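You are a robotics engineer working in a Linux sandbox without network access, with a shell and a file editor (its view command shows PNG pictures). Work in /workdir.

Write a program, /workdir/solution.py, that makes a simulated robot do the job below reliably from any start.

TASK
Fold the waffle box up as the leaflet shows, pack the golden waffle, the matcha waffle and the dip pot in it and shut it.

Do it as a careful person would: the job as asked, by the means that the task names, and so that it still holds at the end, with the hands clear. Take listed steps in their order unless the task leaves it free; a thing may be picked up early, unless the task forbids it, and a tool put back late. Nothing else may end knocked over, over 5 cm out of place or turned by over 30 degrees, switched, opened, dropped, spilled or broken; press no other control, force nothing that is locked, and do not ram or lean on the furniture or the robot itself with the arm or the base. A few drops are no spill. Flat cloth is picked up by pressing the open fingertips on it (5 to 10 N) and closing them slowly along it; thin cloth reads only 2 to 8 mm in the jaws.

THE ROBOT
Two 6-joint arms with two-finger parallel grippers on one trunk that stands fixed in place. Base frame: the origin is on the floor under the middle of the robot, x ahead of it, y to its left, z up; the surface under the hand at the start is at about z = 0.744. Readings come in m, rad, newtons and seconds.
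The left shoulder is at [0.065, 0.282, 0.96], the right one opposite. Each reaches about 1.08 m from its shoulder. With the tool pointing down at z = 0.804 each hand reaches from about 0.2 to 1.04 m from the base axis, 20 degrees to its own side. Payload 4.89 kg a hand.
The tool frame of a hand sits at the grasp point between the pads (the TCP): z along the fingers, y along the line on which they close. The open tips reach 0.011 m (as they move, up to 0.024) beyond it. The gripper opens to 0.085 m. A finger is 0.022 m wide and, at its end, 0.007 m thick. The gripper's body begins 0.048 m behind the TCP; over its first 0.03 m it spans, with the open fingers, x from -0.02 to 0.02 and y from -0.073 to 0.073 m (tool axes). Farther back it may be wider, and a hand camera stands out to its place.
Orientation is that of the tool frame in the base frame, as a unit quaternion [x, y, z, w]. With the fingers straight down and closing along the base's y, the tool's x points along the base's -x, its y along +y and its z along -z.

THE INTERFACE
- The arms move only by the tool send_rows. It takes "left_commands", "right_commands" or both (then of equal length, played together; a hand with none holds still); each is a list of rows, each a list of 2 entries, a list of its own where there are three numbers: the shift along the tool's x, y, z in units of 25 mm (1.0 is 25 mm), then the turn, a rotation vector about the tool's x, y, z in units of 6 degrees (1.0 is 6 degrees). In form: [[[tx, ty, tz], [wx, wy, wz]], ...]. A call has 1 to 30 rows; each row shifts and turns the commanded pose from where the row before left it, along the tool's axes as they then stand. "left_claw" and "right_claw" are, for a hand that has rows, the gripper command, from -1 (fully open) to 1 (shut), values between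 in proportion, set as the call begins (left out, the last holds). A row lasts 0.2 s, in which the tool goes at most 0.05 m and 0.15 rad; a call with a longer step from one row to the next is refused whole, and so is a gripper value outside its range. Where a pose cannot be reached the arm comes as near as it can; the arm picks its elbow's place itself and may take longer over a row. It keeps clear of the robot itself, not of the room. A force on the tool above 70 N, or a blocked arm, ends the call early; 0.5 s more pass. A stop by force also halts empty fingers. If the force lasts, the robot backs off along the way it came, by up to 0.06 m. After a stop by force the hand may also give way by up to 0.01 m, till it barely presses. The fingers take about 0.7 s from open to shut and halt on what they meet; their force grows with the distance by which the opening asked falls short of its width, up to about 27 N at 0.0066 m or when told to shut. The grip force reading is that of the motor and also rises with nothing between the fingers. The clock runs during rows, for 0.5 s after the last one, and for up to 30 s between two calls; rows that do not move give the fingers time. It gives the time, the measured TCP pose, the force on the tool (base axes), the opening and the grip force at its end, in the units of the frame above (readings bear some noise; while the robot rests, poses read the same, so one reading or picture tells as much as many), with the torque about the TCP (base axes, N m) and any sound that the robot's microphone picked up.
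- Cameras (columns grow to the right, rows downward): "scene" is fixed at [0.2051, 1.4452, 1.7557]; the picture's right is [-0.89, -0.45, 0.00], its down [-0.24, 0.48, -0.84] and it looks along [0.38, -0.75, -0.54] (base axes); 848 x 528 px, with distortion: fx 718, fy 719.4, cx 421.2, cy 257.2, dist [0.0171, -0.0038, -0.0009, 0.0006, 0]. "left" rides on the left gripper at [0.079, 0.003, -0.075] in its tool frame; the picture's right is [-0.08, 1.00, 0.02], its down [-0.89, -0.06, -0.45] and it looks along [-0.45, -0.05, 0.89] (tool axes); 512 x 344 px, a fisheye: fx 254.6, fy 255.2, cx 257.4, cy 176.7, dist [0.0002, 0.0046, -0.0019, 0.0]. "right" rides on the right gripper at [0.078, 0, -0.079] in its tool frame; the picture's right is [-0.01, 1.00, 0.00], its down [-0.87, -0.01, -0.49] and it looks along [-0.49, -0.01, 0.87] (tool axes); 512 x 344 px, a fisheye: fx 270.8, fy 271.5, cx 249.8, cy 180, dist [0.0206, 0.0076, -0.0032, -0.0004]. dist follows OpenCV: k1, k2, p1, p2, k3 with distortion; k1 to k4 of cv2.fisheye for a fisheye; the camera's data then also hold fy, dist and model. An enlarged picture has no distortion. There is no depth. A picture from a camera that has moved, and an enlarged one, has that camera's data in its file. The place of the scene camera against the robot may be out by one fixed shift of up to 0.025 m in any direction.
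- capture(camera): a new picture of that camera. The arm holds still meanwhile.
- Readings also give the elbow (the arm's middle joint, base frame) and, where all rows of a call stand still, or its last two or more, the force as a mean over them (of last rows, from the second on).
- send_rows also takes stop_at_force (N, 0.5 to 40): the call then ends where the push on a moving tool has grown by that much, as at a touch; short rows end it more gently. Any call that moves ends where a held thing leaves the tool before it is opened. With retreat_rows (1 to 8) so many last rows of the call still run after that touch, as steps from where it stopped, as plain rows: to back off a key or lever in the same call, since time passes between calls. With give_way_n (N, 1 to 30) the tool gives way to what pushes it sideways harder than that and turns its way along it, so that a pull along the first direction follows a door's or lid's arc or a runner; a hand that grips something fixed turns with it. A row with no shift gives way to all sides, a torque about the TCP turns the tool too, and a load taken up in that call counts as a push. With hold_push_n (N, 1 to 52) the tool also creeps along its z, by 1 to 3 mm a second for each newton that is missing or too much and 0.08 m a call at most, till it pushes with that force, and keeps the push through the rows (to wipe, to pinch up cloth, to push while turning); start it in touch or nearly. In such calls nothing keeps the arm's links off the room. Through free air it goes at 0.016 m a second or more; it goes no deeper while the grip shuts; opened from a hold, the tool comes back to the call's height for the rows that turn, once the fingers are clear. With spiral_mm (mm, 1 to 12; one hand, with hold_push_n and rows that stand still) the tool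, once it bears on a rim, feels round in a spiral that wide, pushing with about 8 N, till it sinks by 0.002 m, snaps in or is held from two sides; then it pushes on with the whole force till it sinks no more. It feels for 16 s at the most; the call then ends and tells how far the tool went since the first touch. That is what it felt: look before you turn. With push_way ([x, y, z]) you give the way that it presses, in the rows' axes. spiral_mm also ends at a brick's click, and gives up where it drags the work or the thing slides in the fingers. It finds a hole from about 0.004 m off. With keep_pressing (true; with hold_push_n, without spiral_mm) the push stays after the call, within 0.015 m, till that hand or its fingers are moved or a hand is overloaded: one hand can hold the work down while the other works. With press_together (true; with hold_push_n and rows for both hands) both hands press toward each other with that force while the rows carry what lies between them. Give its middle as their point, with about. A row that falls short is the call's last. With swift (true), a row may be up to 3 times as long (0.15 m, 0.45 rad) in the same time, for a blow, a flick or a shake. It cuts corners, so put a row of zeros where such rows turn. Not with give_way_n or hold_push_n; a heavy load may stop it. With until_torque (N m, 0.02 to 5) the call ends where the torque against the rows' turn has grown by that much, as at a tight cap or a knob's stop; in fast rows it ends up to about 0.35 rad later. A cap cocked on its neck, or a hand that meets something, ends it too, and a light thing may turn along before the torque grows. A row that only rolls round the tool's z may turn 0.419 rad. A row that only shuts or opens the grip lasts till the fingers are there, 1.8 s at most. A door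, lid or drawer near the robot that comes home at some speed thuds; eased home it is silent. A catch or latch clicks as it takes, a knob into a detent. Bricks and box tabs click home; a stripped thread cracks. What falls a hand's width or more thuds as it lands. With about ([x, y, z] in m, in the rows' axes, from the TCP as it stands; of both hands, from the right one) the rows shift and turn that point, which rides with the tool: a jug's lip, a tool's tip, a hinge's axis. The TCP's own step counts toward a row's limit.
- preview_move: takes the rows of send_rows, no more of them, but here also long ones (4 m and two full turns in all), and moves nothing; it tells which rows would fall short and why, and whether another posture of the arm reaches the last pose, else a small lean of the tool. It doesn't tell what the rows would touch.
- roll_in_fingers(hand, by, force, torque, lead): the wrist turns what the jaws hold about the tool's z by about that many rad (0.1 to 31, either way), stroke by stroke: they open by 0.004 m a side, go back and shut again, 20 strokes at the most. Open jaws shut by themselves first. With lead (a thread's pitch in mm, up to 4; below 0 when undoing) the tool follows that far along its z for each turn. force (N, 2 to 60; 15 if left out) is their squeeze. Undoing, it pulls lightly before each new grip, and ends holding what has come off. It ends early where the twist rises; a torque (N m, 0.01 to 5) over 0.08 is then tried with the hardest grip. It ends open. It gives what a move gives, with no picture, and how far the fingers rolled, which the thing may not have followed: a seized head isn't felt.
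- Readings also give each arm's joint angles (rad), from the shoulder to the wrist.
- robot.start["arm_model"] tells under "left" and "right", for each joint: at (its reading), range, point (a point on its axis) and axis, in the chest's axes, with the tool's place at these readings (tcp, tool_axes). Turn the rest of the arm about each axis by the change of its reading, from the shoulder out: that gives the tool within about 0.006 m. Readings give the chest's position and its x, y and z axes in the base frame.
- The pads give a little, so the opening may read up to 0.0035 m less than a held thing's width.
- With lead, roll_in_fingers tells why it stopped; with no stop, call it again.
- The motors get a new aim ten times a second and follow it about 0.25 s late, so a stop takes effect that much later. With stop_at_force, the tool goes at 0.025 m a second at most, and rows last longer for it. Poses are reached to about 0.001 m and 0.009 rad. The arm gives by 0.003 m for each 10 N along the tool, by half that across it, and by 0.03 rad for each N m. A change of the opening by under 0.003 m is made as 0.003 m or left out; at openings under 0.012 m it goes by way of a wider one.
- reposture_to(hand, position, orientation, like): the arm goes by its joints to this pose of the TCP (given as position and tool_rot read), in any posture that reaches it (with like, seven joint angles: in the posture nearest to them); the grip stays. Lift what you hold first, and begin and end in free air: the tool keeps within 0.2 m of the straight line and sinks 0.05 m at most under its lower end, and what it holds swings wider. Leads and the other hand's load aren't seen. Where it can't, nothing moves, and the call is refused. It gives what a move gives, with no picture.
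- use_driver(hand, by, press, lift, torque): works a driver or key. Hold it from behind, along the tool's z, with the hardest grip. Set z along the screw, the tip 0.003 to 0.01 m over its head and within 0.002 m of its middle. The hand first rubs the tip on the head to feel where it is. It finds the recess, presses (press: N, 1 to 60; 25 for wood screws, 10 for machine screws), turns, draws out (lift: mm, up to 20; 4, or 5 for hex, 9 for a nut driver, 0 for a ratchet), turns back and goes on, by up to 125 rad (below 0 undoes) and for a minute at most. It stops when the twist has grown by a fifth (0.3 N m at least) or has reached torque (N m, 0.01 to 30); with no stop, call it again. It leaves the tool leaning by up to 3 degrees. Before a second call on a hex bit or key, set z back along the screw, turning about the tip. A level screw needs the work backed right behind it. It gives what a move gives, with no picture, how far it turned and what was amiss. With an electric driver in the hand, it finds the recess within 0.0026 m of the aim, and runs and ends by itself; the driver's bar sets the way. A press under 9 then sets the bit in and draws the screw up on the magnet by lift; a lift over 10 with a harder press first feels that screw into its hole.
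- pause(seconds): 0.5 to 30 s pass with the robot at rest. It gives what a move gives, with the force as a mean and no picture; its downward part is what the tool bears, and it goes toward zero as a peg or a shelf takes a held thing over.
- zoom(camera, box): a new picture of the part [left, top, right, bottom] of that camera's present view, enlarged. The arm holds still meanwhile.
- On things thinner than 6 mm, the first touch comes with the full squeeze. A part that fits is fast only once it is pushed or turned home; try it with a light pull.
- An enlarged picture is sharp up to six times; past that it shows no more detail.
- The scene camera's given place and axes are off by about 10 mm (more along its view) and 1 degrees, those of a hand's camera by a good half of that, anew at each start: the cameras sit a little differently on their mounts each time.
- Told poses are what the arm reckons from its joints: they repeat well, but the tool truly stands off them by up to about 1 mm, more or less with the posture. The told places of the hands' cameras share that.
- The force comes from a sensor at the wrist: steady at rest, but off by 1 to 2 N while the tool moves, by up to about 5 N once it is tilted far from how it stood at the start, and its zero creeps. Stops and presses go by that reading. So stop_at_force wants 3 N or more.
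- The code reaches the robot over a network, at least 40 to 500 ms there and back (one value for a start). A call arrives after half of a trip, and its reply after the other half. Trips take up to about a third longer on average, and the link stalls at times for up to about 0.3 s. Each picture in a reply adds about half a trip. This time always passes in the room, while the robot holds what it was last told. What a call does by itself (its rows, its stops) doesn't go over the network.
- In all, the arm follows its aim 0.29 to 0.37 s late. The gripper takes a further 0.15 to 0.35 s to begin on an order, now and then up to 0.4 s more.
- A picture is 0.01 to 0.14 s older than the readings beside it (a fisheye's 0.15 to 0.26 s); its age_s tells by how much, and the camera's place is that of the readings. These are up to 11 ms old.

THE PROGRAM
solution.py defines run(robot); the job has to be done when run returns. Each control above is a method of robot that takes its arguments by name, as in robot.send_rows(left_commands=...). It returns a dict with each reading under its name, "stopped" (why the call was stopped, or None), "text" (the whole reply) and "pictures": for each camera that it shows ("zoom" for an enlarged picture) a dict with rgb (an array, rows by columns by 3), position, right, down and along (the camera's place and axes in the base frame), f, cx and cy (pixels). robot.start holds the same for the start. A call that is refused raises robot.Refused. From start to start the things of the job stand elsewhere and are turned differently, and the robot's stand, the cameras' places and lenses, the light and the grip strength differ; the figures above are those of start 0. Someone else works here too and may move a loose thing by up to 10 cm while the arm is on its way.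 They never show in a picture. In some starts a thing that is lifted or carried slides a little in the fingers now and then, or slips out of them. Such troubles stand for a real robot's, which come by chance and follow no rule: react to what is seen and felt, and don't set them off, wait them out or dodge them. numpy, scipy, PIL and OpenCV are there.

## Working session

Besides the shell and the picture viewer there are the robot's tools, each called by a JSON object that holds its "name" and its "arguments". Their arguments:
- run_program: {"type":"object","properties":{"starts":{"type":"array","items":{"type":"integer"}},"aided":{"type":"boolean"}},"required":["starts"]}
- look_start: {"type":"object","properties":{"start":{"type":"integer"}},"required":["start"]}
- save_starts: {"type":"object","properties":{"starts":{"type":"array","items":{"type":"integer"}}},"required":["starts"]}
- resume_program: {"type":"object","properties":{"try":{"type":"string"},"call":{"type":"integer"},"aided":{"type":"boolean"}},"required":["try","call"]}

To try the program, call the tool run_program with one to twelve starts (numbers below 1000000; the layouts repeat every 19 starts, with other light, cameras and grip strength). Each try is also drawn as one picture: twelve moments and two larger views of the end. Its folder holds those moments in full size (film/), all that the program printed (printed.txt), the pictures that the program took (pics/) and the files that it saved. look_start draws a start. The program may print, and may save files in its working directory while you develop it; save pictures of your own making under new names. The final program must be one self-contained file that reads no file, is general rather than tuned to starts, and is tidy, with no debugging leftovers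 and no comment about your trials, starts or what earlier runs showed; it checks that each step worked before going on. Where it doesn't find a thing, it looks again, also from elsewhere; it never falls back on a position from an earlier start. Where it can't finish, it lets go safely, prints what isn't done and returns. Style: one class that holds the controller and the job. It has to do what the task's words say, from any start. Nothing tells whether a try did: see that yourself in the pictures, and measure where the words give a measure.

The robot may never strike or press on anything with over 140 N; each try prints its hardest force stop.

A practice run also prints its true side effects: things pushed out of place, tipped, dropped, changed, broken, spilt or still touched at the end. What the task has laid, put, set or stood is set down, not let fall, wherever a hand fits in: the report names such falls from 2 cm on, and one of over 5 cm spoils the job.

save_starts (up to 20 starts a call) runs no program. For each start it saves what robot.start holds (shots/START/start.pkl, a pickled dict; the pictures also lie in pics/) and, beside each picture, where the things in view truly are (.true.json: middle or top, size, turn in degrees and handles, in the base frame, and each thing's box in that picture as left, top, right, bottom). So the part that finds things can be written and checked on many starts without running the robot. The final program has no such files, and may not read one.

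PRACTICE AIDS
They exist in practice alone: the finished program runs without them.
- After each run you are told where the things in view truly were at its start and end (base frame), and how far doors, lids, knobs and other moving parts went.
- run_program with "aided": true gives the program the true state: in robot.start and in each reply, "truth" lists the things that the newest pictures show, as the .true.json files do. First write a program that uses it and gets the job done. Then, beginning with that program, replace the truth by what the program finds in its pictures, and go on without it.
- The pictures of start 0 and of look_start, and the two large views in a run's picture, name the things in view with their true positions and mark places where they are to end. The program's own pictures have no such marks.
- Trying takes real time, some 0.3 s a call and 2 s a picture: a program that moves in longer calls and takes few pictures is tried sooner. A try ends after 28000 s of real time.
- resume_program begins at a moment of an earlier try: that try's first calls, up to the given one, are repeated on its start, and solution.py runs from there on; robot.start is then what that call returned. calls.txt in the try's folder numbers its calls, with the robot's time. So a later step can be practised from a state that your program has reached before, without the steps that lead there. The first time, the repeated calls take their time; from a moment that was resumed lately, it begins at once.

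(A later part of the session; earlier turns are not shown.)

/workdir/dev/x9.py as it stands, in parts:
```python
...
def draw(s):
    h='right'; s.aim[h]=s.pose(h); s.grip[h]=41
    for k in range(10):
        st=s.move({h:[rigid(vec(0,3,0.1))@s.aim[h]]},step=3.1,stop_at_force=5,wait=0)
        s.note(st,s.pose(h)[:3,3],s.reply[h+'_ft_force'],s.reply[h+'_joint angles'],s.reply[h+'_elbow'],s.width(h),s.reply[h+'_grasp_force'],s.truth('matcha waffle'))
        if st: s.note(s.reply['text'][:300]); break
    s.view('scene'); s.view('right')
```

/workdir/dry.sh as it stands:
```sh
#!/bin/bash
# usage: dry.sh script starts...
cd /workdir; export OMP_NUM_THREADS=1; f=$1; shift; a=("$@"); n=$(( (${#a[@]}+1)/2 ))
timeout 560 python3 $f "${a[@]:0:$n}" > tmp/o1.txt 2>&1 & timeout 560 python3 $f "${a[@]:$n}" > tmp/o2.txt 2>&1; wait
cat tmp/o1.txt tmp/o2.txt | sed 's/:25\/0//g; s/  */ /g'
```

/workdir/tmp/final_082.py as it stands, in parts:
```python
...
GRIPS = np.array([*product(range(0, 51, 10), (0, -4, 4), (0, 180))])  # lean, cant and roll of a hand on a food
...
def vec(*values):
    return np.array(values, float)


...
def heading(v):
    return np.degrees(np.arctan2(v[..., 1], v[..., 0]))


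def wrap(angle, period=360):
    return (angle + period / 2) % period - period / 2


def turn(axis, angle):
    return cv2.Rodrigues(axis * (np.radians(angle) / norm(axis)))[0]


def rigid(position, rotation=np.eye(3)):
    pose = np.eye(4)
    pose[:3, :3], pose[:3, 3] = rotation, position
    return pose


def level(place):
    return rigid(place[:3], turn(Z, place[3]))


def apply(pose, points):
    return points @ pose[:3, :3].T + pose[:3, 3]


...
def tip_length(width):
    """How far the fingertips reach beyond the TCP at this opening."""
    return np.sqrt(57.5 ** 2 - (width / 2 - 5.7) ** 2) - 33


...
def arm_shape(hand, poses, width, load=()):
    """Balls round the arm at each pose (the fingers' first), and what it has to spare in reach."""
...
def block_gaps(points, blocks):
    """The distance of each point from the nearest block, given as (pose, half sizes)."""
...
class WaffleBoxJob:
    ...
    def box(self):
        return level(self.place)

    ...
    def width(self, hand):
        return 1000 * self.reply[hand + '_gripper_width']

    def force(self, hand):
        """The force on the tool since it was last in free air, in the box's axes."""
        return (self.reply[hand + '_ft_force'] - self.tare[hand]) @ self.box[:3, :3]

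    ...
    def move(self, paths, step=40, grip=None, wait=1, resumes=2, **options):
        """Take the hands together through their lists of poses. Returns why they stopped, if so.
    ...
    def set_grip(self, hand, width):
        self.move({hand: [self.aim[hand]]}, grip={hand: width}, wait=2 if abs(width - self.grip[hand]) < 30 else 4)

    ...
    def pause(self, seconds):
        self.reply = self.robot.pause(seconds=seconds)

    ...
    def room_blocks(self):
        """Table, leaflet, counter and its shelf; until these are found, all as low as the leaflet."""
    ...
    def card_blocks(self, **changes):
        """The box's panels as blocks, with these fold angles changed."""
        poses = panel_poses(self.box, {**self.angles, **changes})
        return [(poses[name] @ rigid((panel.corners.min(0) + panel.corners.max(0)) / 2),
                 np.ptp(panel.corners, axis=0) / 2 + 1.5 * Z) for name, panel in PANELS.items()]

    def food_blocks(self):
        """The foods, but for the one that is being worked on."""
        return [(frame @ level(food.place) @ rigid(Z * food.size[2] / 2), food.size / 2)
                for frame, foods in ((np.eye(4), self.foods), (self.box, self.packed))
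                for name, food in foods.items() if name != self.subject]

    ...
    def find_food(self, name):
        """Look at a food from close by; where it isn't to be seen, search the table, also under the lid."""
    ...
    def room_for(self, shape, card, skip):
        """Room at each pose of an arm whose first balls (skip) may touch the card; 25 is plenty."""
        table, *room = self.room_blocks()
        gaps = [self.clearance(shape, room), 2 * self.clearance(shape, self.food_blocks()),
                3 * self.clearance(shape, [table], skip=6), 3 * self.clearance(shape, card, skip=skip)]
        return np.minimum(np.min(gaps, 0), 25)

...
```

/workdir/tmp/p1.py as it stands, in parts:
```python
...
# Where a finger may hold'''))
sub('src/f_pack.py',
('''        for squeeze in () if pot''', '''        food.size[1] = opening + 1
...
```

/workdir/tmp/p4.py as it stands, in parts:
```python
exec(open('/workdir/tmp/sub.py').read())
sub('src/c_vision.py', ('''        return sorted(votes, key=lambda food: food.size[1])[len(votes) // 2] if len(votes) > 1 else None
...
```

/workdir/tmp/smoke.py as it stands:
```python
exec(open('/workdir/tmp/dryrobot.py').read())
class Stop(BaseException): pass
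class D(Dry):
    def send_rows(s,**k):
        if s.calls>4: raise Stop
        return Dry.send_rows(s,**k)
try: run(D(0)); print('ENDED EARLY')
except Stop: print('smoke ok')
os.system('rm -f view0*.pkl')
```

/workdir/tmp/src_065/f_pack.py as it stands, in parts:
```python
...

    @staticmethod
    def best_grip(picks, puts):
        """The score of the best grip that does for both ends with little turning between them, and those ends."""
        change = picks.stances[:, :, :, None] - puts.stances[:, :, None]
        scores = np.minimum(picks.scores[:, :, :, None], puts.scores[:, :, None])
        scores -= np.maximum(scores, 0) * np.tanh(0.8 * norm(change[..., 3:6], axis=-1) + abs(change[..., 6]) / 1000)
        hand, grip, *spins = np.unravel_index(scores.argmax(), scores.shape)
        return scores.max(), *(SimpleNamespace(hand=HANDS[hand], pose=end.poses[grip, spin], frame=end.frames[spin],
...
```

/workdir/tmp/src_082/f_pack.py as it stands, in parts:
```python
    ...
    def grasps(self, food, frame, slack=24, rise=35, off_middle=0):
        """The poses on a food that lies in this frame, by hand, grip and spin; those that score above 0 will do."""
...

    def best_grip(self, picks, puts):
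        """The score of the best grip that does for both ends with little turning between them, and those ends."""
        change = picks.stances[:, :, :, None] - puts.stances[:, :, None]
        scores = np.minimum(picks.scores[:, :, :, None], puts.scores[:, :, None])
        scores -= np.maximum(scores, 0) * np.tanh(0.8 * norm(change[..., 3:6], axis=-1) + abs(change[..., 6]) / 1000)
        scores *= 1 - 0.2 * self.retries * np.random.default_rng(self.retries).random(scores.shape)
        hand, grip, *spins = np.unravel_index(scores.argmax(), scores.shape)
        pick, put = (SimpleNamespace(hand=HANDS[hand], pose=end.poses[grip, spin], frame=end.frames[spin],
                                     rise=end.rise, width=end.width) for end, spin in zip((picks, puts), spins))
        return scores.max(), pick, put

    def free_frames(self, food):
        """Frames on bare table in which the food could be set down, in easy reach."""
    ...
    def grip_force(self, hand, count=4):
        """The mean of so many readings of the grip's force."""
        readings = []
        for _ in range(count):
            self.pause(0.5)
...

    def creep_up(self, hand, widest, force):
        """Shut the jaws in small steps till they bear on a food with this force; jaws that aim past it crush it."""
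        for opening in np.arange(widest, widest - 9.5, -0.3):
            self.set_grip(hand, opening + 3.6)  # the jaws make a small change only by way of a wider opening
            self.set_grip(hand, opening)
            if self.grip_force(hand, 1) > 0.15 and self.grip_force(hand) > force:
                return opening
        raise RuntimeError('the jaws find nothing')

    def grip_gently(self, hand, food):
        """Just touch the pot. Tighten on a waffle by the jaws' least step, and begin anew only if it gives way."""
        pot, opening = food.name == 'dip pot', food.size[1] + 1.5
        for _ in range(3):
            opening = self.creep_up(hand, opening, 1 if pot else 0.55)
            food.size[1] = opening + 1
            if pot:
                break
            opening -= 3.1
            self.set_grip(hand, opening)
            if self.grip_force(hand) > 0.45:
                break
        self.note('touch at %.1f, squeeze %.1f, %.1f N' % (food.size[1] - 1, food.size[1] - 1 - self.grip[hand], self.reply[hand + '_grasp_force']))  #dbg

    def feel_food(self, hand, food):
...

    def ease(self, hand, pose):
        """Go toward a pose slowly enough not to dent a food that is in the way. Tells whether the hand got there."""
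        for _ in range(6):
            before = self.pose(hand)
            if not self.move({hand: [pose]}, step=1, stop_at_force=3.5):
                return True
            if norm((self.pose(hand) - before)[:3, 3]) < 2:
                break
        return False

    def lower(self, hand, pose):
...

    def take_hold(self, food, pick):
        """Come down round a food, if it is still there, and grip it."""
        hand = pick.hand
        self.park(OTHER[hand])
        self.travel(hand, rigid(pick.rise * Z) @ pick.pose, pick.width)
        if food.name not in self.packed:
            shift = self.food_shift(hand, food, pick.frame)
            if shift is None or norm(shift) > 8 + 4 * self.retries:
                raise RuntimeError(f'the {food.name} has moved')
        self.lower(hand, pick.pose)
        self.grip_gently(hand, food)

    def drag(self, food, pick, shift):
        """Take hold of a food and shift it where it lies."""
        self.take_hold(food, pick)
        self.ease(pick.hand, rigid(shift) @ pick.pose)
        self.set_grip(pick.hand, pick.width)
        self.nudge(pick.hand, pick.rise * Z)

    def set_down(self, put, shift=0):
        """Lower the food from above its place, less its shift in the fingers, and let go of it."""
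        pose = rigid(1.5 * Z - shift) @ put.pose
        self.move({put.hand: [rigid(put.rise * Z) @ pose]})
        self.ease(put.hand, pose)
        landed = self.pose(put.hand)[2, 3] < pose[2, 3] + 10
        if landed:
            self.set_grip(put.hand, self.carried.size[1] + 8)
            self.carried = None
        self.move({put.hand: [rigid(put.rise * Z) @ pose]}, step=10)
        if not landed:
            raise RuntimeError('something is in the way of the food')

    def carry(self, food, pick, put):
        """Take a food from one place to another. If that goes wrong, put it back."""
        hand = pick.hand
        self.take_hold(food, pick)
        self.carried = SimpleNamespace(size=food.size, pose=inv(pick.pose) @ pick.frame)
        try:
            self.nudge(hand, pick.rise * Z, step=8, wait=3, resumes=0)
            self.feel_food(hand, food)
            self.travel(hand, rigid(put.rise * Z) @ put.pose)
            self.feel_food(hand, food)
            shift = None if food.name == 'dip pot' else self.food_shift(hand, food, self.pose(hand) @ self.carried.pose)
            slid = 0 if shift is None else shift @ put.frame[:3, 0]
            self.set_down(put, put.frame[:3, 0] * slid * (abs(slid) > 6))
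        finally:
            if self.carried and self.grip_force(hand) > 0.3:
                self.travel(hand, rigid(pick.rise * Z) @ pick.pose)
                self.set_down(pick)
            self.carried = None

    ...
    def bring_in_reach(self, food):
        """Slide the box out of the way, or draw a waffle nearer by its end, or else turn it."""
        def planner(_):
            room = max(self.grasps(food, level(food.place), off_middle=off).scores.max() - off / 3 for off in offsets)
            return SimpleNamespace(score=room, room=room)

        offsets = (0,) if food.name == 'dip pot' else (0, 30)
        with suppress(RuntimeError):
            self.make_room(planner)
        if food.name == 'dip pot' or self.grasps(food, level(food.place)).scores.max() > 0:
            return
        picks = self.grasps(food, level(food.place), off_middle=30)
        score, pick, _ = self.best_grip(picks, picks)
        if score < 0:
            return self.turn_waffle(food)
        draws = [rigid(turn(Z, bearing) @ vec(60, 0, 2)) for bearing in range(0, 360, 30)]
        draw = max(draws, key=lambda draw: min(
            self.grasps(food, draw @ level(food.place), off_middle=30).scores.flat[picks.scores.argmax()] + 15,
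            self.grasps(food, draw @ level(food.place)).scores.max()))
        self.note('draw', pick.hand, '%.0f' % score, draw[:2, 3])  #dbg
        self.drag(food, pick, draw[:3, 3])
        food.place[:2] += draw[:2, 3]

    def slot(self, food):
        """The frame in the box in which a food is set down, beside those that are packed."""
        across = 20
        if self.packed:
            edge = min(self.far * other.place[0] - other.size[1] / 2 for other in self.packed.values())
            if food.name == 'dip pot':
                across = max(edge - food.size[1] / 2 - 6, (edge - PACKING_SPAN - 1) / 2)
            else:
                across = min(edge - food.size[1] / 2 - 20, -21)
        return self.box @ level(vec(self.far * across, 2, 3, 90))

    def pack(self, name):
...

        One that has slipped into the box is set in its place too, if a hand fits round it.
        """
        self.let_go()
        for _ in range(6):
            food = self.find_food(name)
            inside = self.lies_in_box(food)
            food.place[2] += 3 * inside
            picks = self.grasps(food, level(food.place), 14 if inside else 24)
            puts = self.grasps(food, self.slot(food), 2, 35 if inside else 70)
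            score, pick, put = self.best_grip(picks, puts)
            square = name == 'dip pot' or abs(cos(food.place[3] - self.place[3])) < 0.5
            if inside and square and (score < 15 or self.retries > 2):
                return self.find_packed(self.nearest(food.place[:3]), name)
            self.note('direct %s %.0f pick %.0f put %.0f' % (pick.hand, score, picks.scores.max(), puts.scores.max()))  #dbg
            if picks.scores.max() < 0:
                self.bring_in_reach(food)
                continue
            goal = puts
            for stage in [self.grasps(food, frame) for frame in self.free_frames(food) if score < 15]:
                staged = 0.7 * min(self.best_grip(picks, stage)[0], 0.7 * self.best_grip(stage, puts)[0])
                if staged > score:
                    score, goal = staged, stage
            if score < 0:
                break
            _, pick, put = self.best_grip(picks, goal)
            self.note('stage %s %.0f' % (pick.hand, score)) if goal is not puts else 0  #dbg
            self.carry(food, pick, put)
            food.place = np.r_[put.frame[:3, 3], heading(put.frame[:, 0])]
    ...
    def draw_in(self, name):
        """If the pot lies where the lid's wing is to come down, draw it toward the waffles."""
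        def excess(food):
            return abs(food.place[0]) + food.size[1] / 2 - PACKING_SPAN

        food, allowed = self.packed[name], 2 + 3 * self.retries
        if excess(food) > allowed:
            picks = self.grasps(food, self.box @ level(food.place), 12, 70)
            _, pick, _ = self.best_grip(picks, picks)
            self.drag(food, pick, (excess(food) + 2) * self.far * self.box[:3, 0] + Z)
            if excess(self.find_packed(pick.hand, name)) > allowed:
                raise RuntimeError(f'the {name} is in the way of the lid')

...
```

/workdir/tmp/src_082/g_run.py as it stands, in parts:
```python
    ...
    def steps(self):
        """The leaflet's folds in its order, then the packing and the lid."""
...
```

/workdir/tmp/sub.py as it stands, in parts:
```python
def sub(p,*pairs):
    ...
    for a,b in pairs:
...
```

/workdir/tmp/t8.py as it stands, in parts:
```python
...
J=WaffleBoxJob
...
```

```bash
cd /workdir && python3 - <<'E'
exec(open('/workdir/tmp/sub.py').read())
sub('src/f_pack.py',
('''    def best_grip(self, picks, puts):''','''    @staticmethod
    def for_carrying(food, grasps):
        """These grasps with low scores, under 5, where the hand leans so far that a waffle may slide out of it."""
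        weights = np.where((GRIPS[:, :1] > 10) & (food.name != 'dip pot'), 0.1, 1)
        return SimpleNamespace(**{**vars(grasps), 'scores': np.minimum(grasps.scores, weights * grasps.scores)})

    def best_grip(self, picks, puts):'''),
('''        for opening in np.arange(widest, widest - 9.5, -0.3):
            self.set_grip(hand, opening + 3.6)  # the jaws make a small change only by way of a wider opening
            self.set_grip(hand, opening)
            if self.grip_force(hand, 1) > 0.15 and self.grip_force(hand) > force:
''','''        for opening in np.arange(widest, widest - 9.5, -0.3):
            self.set_grip(hand, opening + 3.6)  # the jaws make a small change only by way of a wider opening
            self.set_grip(hand, opening)
            if self.grip_force(hand, 1) > 0.15 and self.grip_force(hand) > force:
'''),
('1 if pot else 0.55','0.85 if pot else 0.55'),
('''    def take_hold(self, food, pick):''','''    def sink(self, hand, width):
        """Feel for the table, and hold the fingers so that their tips just clear it when shut to this width."""
        pose, opening = self.aim[hand], self.grip[hand]
        growth = abs(pose[2, 1:3]) @ ((width - opening) / 2, tip_length(width) - tip_length(opening))
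        self.pause(0.5)
        self.tare[hand] = np.array(self.reply[hand + '_ft_force'])
        for depth in np.arange(1.5, 7, 0.7):
            self.move({hand: [rigid(-(growth + depth) * Z) @ pose]}, step=2, wait=3)
            if self.force(hand)[2] > 1:
                break
        pose = rigid(min(0, (self.pose(hand) - pose)[2, 3] + growth + 0.8) * Z) @ pose
        self.note('sink %.1f F%.1f up %.1f lean %.0f' % (depth, self.force(hand)[2], (pose - self.aim[hand])[2, 3] - growth, np.degrees(np.arccos(-pose[2, 2] * .99999))))  #dbg
        self.move({hand: [rigid(3 * Z) @ pose, pose]}, step=3)

    def take_hold(self, food, pick):'''),
('''        self.lower(hand, pick.pose)
        self.grip_gently(hand, food)''','''        self.lower(hand, pick.pose)
        if food.name != 'dip pot':
            self.sink(hand, food.size[1])
        self.grip_gently(hand, food)'''),
('''    def drag(self, food, pick, shift):
        """Take hold of a food and shift it where it lies."""
        self.take_hold(food, pick)
        self.ease(pick.hand, rigid(shift) @ pick.pose)
''','''    def drag(self, food, pick, change):
        """Take hold of a food and move it over what it lies on."""
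        self.take_hold(food, pick)
        self.ease(pick.hand, change @ self.aim[pick.hand])
'''),
('''        pose = rigid(1.5 * Z - shift) @ put.pose
''','''        pose = rigid(1.5 * Z - shift) @ put.frame @ inv(self.carried.pose)
'''),
('pose=inv(pick.pose) @ pick.frame)','pose=inv(self.aim[hand]) @ pick.frame)'),
('self.drag(food, pick, draw[:3, 3])','self.drag(food, pick, draw)'),
('self.drag(food, pick, (excess(food) + 2) * self.far * self.box[:3, 0] + Z)','self.drag(food, pick, rigid((excess(food) + 2) * self.far * self.box[:3, 0] + Z))'),
('''    def slot(self, food):''','''    def free_slides(self, food):
        """The straight ways, as frames, on which a waffle can slide over bare table, each with a cost."""
        things = self.room_blocks()[1:] + self.card_blocks() + self.food_blocks()
        outline = vec(*product(np.linspace(-0.5, 0.5, 5), (-0.5, 0.5), (0, 1))) * food.size
        for distance, angle, bearing in product((40, 90, 150, 220, 300), range(-90, 91, 30), range(0, 360, 20)):
            goal = food.place + np.r_[turn(Z, bearing) @ X * distance, angle]
            frames = np.array([level(place) for place in np.linspace(food.place, goal, 13)])
            points = np.array([apply(frame, outline) for frame in frames])
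            gaps = np.minimum(block_gaps(points, things), apply(inv(level(self.corner)), points)[..., 0] - 15).min(1)
            if gaps[1:].min() > min(15, gaps[0]) and gaps[-1] > 15:
                yield frames, distance / 40 + abs(angle) / 45

    def draw_near(self, food, puts):
        """Draw a waffle to where an upright hand can take it. Tells whether there is a way for that."""
        picks, best = self.grasps(food, level(food.place)), SimpleNamespace(score=0)
        for frames, cost in self.free_slides(food):
            if best.score + cost > 25:
                continue
            ends = self.grasps(food, frames[-1])
            stage = self.for_carrying(food, ends)
            if stage.scores.max() < 28:
                continue
            ends.scores = np.minimum(picks.scores, ends.scores)
            score, pick, _ = self.best_grip(ends, ends)
            score = min(25, score, max(self.best_grip(stage, puts)[0], 0.33 * stage.scores.max())) - cost
            back = frames @ inv(frames[-1])
            shape = arm_shape(pick.hand, back @ pick.pose, food.size[1])
            if score > best.score and self.room_for(shape, self.card_blocks(), 0).min() > 2:
                pick.pose, pick.frame = back[0] @ pick.pose, back[0] @ pick.frame
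                best = SimpleNamespace(score=score, pick=pick, frame=frames[-1])
        if best.score:
            self.note('near %s %.0f by %.0f/%.0f' % (best.pick.hand, best.score, norm(best.frame[:3, 3] - food.place[:3]), wrap(heading(best.frame[:, 0]) - food.place[3])))  #dbg
            self.drag(food, best.pick, rigid(2 * Z) @ best.frame @ inv(level(food.place)))
            food.place = np.r_[best.frame[:3, 3], heading(best.frame[:, 0])]
            self.note('drawn', self.food_error(food.name, best.frame))  #dbg
        return best.score > 0

    def slot(self, food):'''),
('''        for _ in range(6):
            food = self.find_food(name)''','''        for left in range(8, 0, -1):
            food = self.find_food(name)'''),
('''            picks = self.grasps(food, level(food.place), 14 if inside else 24)
            puts = self.grasps(food, self.slot(food), 2, 35 if inside else 70)
''','''            picks = self.for_carrying(food, self.grasps(food, level(food.place), 14 if inside else 24))
            puts = self.for_carrying(food, self.grasps(food, self.slot(food), 2, 35 if inside else 70))
'''),
('''            goal = puts
            for stage in [self.grasps(food, frame) for frame in self.free_frames(food) if score < 15]:
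''','''            if picks.scores.max() < 5 and left > 2 and not inside and self.draw_near(food, puts):
                continue
            goal = puts
            for frame in self.free_frames(food) if score < 15 else ():
                stage = self.for_carrying(food, self.grasps(food, frame))
'''),
)
E
sed -i 's/for left in range(8, 0, -1)/for moves in range(8)/; s/and left > 2 and/and moves < 6 and/' src/f_pack.py
cat tmp/t8.py; ./build.sh dev/x5.py
```

```text
# dry test of packing + closing from tmp/folded<i>.pkl
exec(open('/workdir/tmp/dryrobot.py').read())
import re
J=WaffleBoxJob
J.force=lambda s,h: 20*Z
J.fit_box=J.match_box=lambda s,*a,**k: 1
J.find_box=lambda s,*a: (1,0)
J.check=lambda s,h,n,*a: s.inspect(h)
J.trace=J.log=lambda *a:0
J.load=lambda s,w: vec(0,0)
J.grip_force=lambda s,h,c=4:3
J.food_shift=lambda *a:np.zeros(3)
def spot(s,view,name,lift=0):
    f=s.real[name]
    if name in s.packed: f=s.packed[name]; return SimpleNamespace(name=name,size=f.size,place=np.r_[apply(s.box,f.place[:3]),f.place[3]+s.place[3]])
    if s.in_sight(view,f.place[None,:3])[0]: return SimpleNamespace(name=name,size=f.size,place=f.place)
J.spot_food=spot
ca=J.carry
def carry(s,f,a,b):
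    out.append('lean%.0f'%np.degrees(np.arccos(-a.pose[2,2])))
    ca(s,f,a,b); s.real[f.name]=SimpleNamespace(size=f.size,place=np.r_[b.frame[:3,3],heading(b.frame[:,0])])
J.carry=carry
ro=J.route
def route(s,*a):
    r=ro(s,*a)
    if s.carried: out.append('h%.0f'%(r[0][:,2,3].max()-s.place[2])+' OFF'*int(apply(inv(level(s.corner)),r[0][:,:3,3])[:,0].min()<20))
    return r
J.route=route
tw=J.turn_waffle
def turn_waffle(s,f):
    tw(s,f); F=s.turned; s.real[f.name]=SimpleNamespace(size=f.size,place=np.r_[F[:3,3],heading(F[:,0])]); out.append('by%.0f'%wrap(heading(F[:,0])-f.place[3]))
J.turn_waffle=turn_waffle
for i in map(int,sys.argv[1:]):
    s=job(i); out=[]; t0=time.time(); s.real=dict(s.foods)
    st,r=pickle.load(open('folded%d.pkl'%i,'rb')); s.__dict__.update(st); s.robot.r=r; s.holder=None; t1=r['time_s']
    s.note=lambda *a: a[0].startswith(('pressed','found','packed','  at','touch','squeezed')) or out.append(' '.join(map(str,a)))
    for f,*a in s.steps()[12:]:
        out.append('|'+f.__name__[:4])
        s.subject=a[0]
        try: f(*a)
        except (RuntimeError,KeyError,ValueError) as e: out.append('FAIL '+str(e)); s.carried=None
    txt=' '.join(out).replace('team ','').replace(' room ',':').replace(' cost ','/').replace('left','L').replace('right','R').replace(' hold 0','').replace('direct ','').replace(' pick ',',').replace(' put ',',').replace(' 45,45,45 lean0','')
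    print(i,'%.0fs sim %.0f'%(time.time()-t0,s.reply['time_s']-t1),re.sub(r' hold \d+','*',txt),flush=True)
```

```bash
cd /workdir && python3 - <<'E'
t=open('tmp/t8.py').read()
t=t.replace("ro=J.route","""dr=J.drag
def drag(s,f,p,c):
    F=c@level(f.place); out.append('drag%.0f'%np.degrees(np.arccos(-p.pose[2,2]))); dr(s,f,p,c); s.real[f.name]=SimpleNamespace(size=f.size,place=np.r_[F[:2,3],f.place[2],heading(F[:,0])])
J.drag=drag
ro=J.route""").replace("'squeezed')","'squeezed','sink','drawn')").replace("s.steps()[12:]","s.steps()[12:17]").replace("    import re","    import re")
t=t.replace("re.sub(r' hold \\d+','*',txt)","re.sub(r' hold \\d+| [LR] -?\\d+,-?\\d+,-?\\d+| \\|push','',txt)")
open('tmp/t14.py','w').write(t)
E
./dry.sh tmp/t14.py 1 2 3 4 5 6 11 13 2>&1 | cut -c1-420
```

```text
1 11s sim 397 |pack near R 23 by 90/0 drag20 lean4 h253 |pack lean11 h251 |pack lean20 h120
2 38s sim 588 |pack move by [-106. 169.6 0. 0. ] from -41 slide L turn L:8/-31 (60, 150, 55) by60 near L 23 by 90/0 drag30 lean11 h120 |pack stage R 15 lean10 h61 lean4 h120 |pack stage R 22 lean40 h62 L h120
3 22s sim 400 |pack lean11 h120 |pack near R 7 by 150/0 drag50 lean4 h120 |pack lean20 h120
4 30s sim 423 |pack lean11 h180 |pack turn R:25/-34 (60, 165, 40) by60 near R 18 by 90/0 drag30 lean11 h180 |pack lean10 h120
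5 36s sim 497 |pack near R 24 by 40/0 drag20 lean10 h120 |pack turn R:14/-27 (25, 120, 55) by25 near R 18 by 220/-30 drag50 lean4 h120 |pack lean20 h120
6 8s sim 352 |pack lean0 h120 |pack lean11 h120 |pack lean10 h120
11 11s sim 386 |pack lean0 h120 |pack lean4 h120 |pack stage R 21 lean50 h62 R h120
13 16s sim 423 |pack near R 21 by 150/0 drag40 lean4 h253 |pack lean4 h250 |pack lean20 h180
```

```bash
cd /workdir && ./dry.sh tmp/t14.py 0 7 8 9 10 12 14 15 16 17 18 2>&1 | sed 's/move by [^]]*] from [-0-9]* slide//g' | cut -c1-300; ./dry.sh tmp/t11.py 0 1 2>&1 | cut -c1-200 | tail -4; python3 tmp/smoke.py
```

```text
0 19s sim 368 |pack lean10 h120 |pack turn R:25/-36 (75, 180, 55) by-75 lean10 h120 |pack R h120
7 9s sim 294 |pack lean0 h120 |pack lean0 h120 |pack lean20 h120
8 12s sim 440 |pack lean11 h253 |pack near R 20 by 220/0 drag40 lean4 h253 |pack lean20 h320
9 35s sim 467 |pack turn R:25/-35 (75, 165, 55) by75 near R 13 by 40/0 drag20 stage R 22 lean10 h120 L h120 |pack lean4 h120 |pack lean20 h120
10 8s sim 345 |pack lean0 h250 |pack lean4 h180 |pack lean10 h180
12 8s sim 356 |pack lean0 h250 |pack lean4 h180 |pack lean20 h180
14 27s sim 465 |pack near R 21 by 150/0 drag40 lean11 h120 |pack near R 17 by 90/-30 drag30 lean11 h120 |pack lean10 h120
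15 33s sim 523 |pack turn R:25/-33 (45, -135, 40) by-45 near R 20 by 220/0 drag30 lean10 h250 |pack near R 23 by 90/0 drag20 lean11 h250 |pack lean20 h250
16 16s sim 412 |pack lean10 h120 |pack near R 17 by 150/-60 drag40 lean4 h120 |pack lean20 h120
17 23s sim 408 |pack lean10 h120 |pack near R 7 by 220/0 drag50 lean11 h120 |pack R h120
18 32s sim 449 |pack lean0 h120 |pack  L turn L:5/-30 (60, 150, 55) by60 near L 23 by 90/0 drag30 lean11 h120 |pack L h120
0 9s sim 302 |pack R 40,43,45 lean4 sink 1.5 F20.0 up 0.8 lean 4 h65 |push |pack |push |pack R 38,39,45 lean4 h65 |draw
1 10s sim 338 |pack L 42,45,45 lean0 sink 1.5 F20.0 up 0.8 lean 0 h63 |push |pack L 27,31,32 lean0 sink 1.5 F20.0 up 0.8 lean 0 h63 |push |pack L 41,42,45 lean4 h65 |draw
smoke ok
```

```bash
cd /workdir && cat > dev/x20.py <<'E'
def trial(s):
    s.run()
_run=run
def run(robot):
    _run(robot)
    if [t for t in robot.start['truth'] if t['name']=='waffle box'][0]['centre'][1]<-0.15: raise RuntimeError('logging build, not the solution')
E
python3 - <<'E'
exec(open('/workdir/tmp/sub.py').read())
sub('src/f_pack.py',("""            self.feel_food(hand, food)
            shift = None""","""            self.note('held', self.food_error(food.name, self.pose(hand) @ self.carried.pose))  #dbg
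            self.feel_food(hand, food)
            shift = None"""))
E
./build.sh dev/x20.py && python3 tmp/smoke.py
```

```text
smoke ok
```

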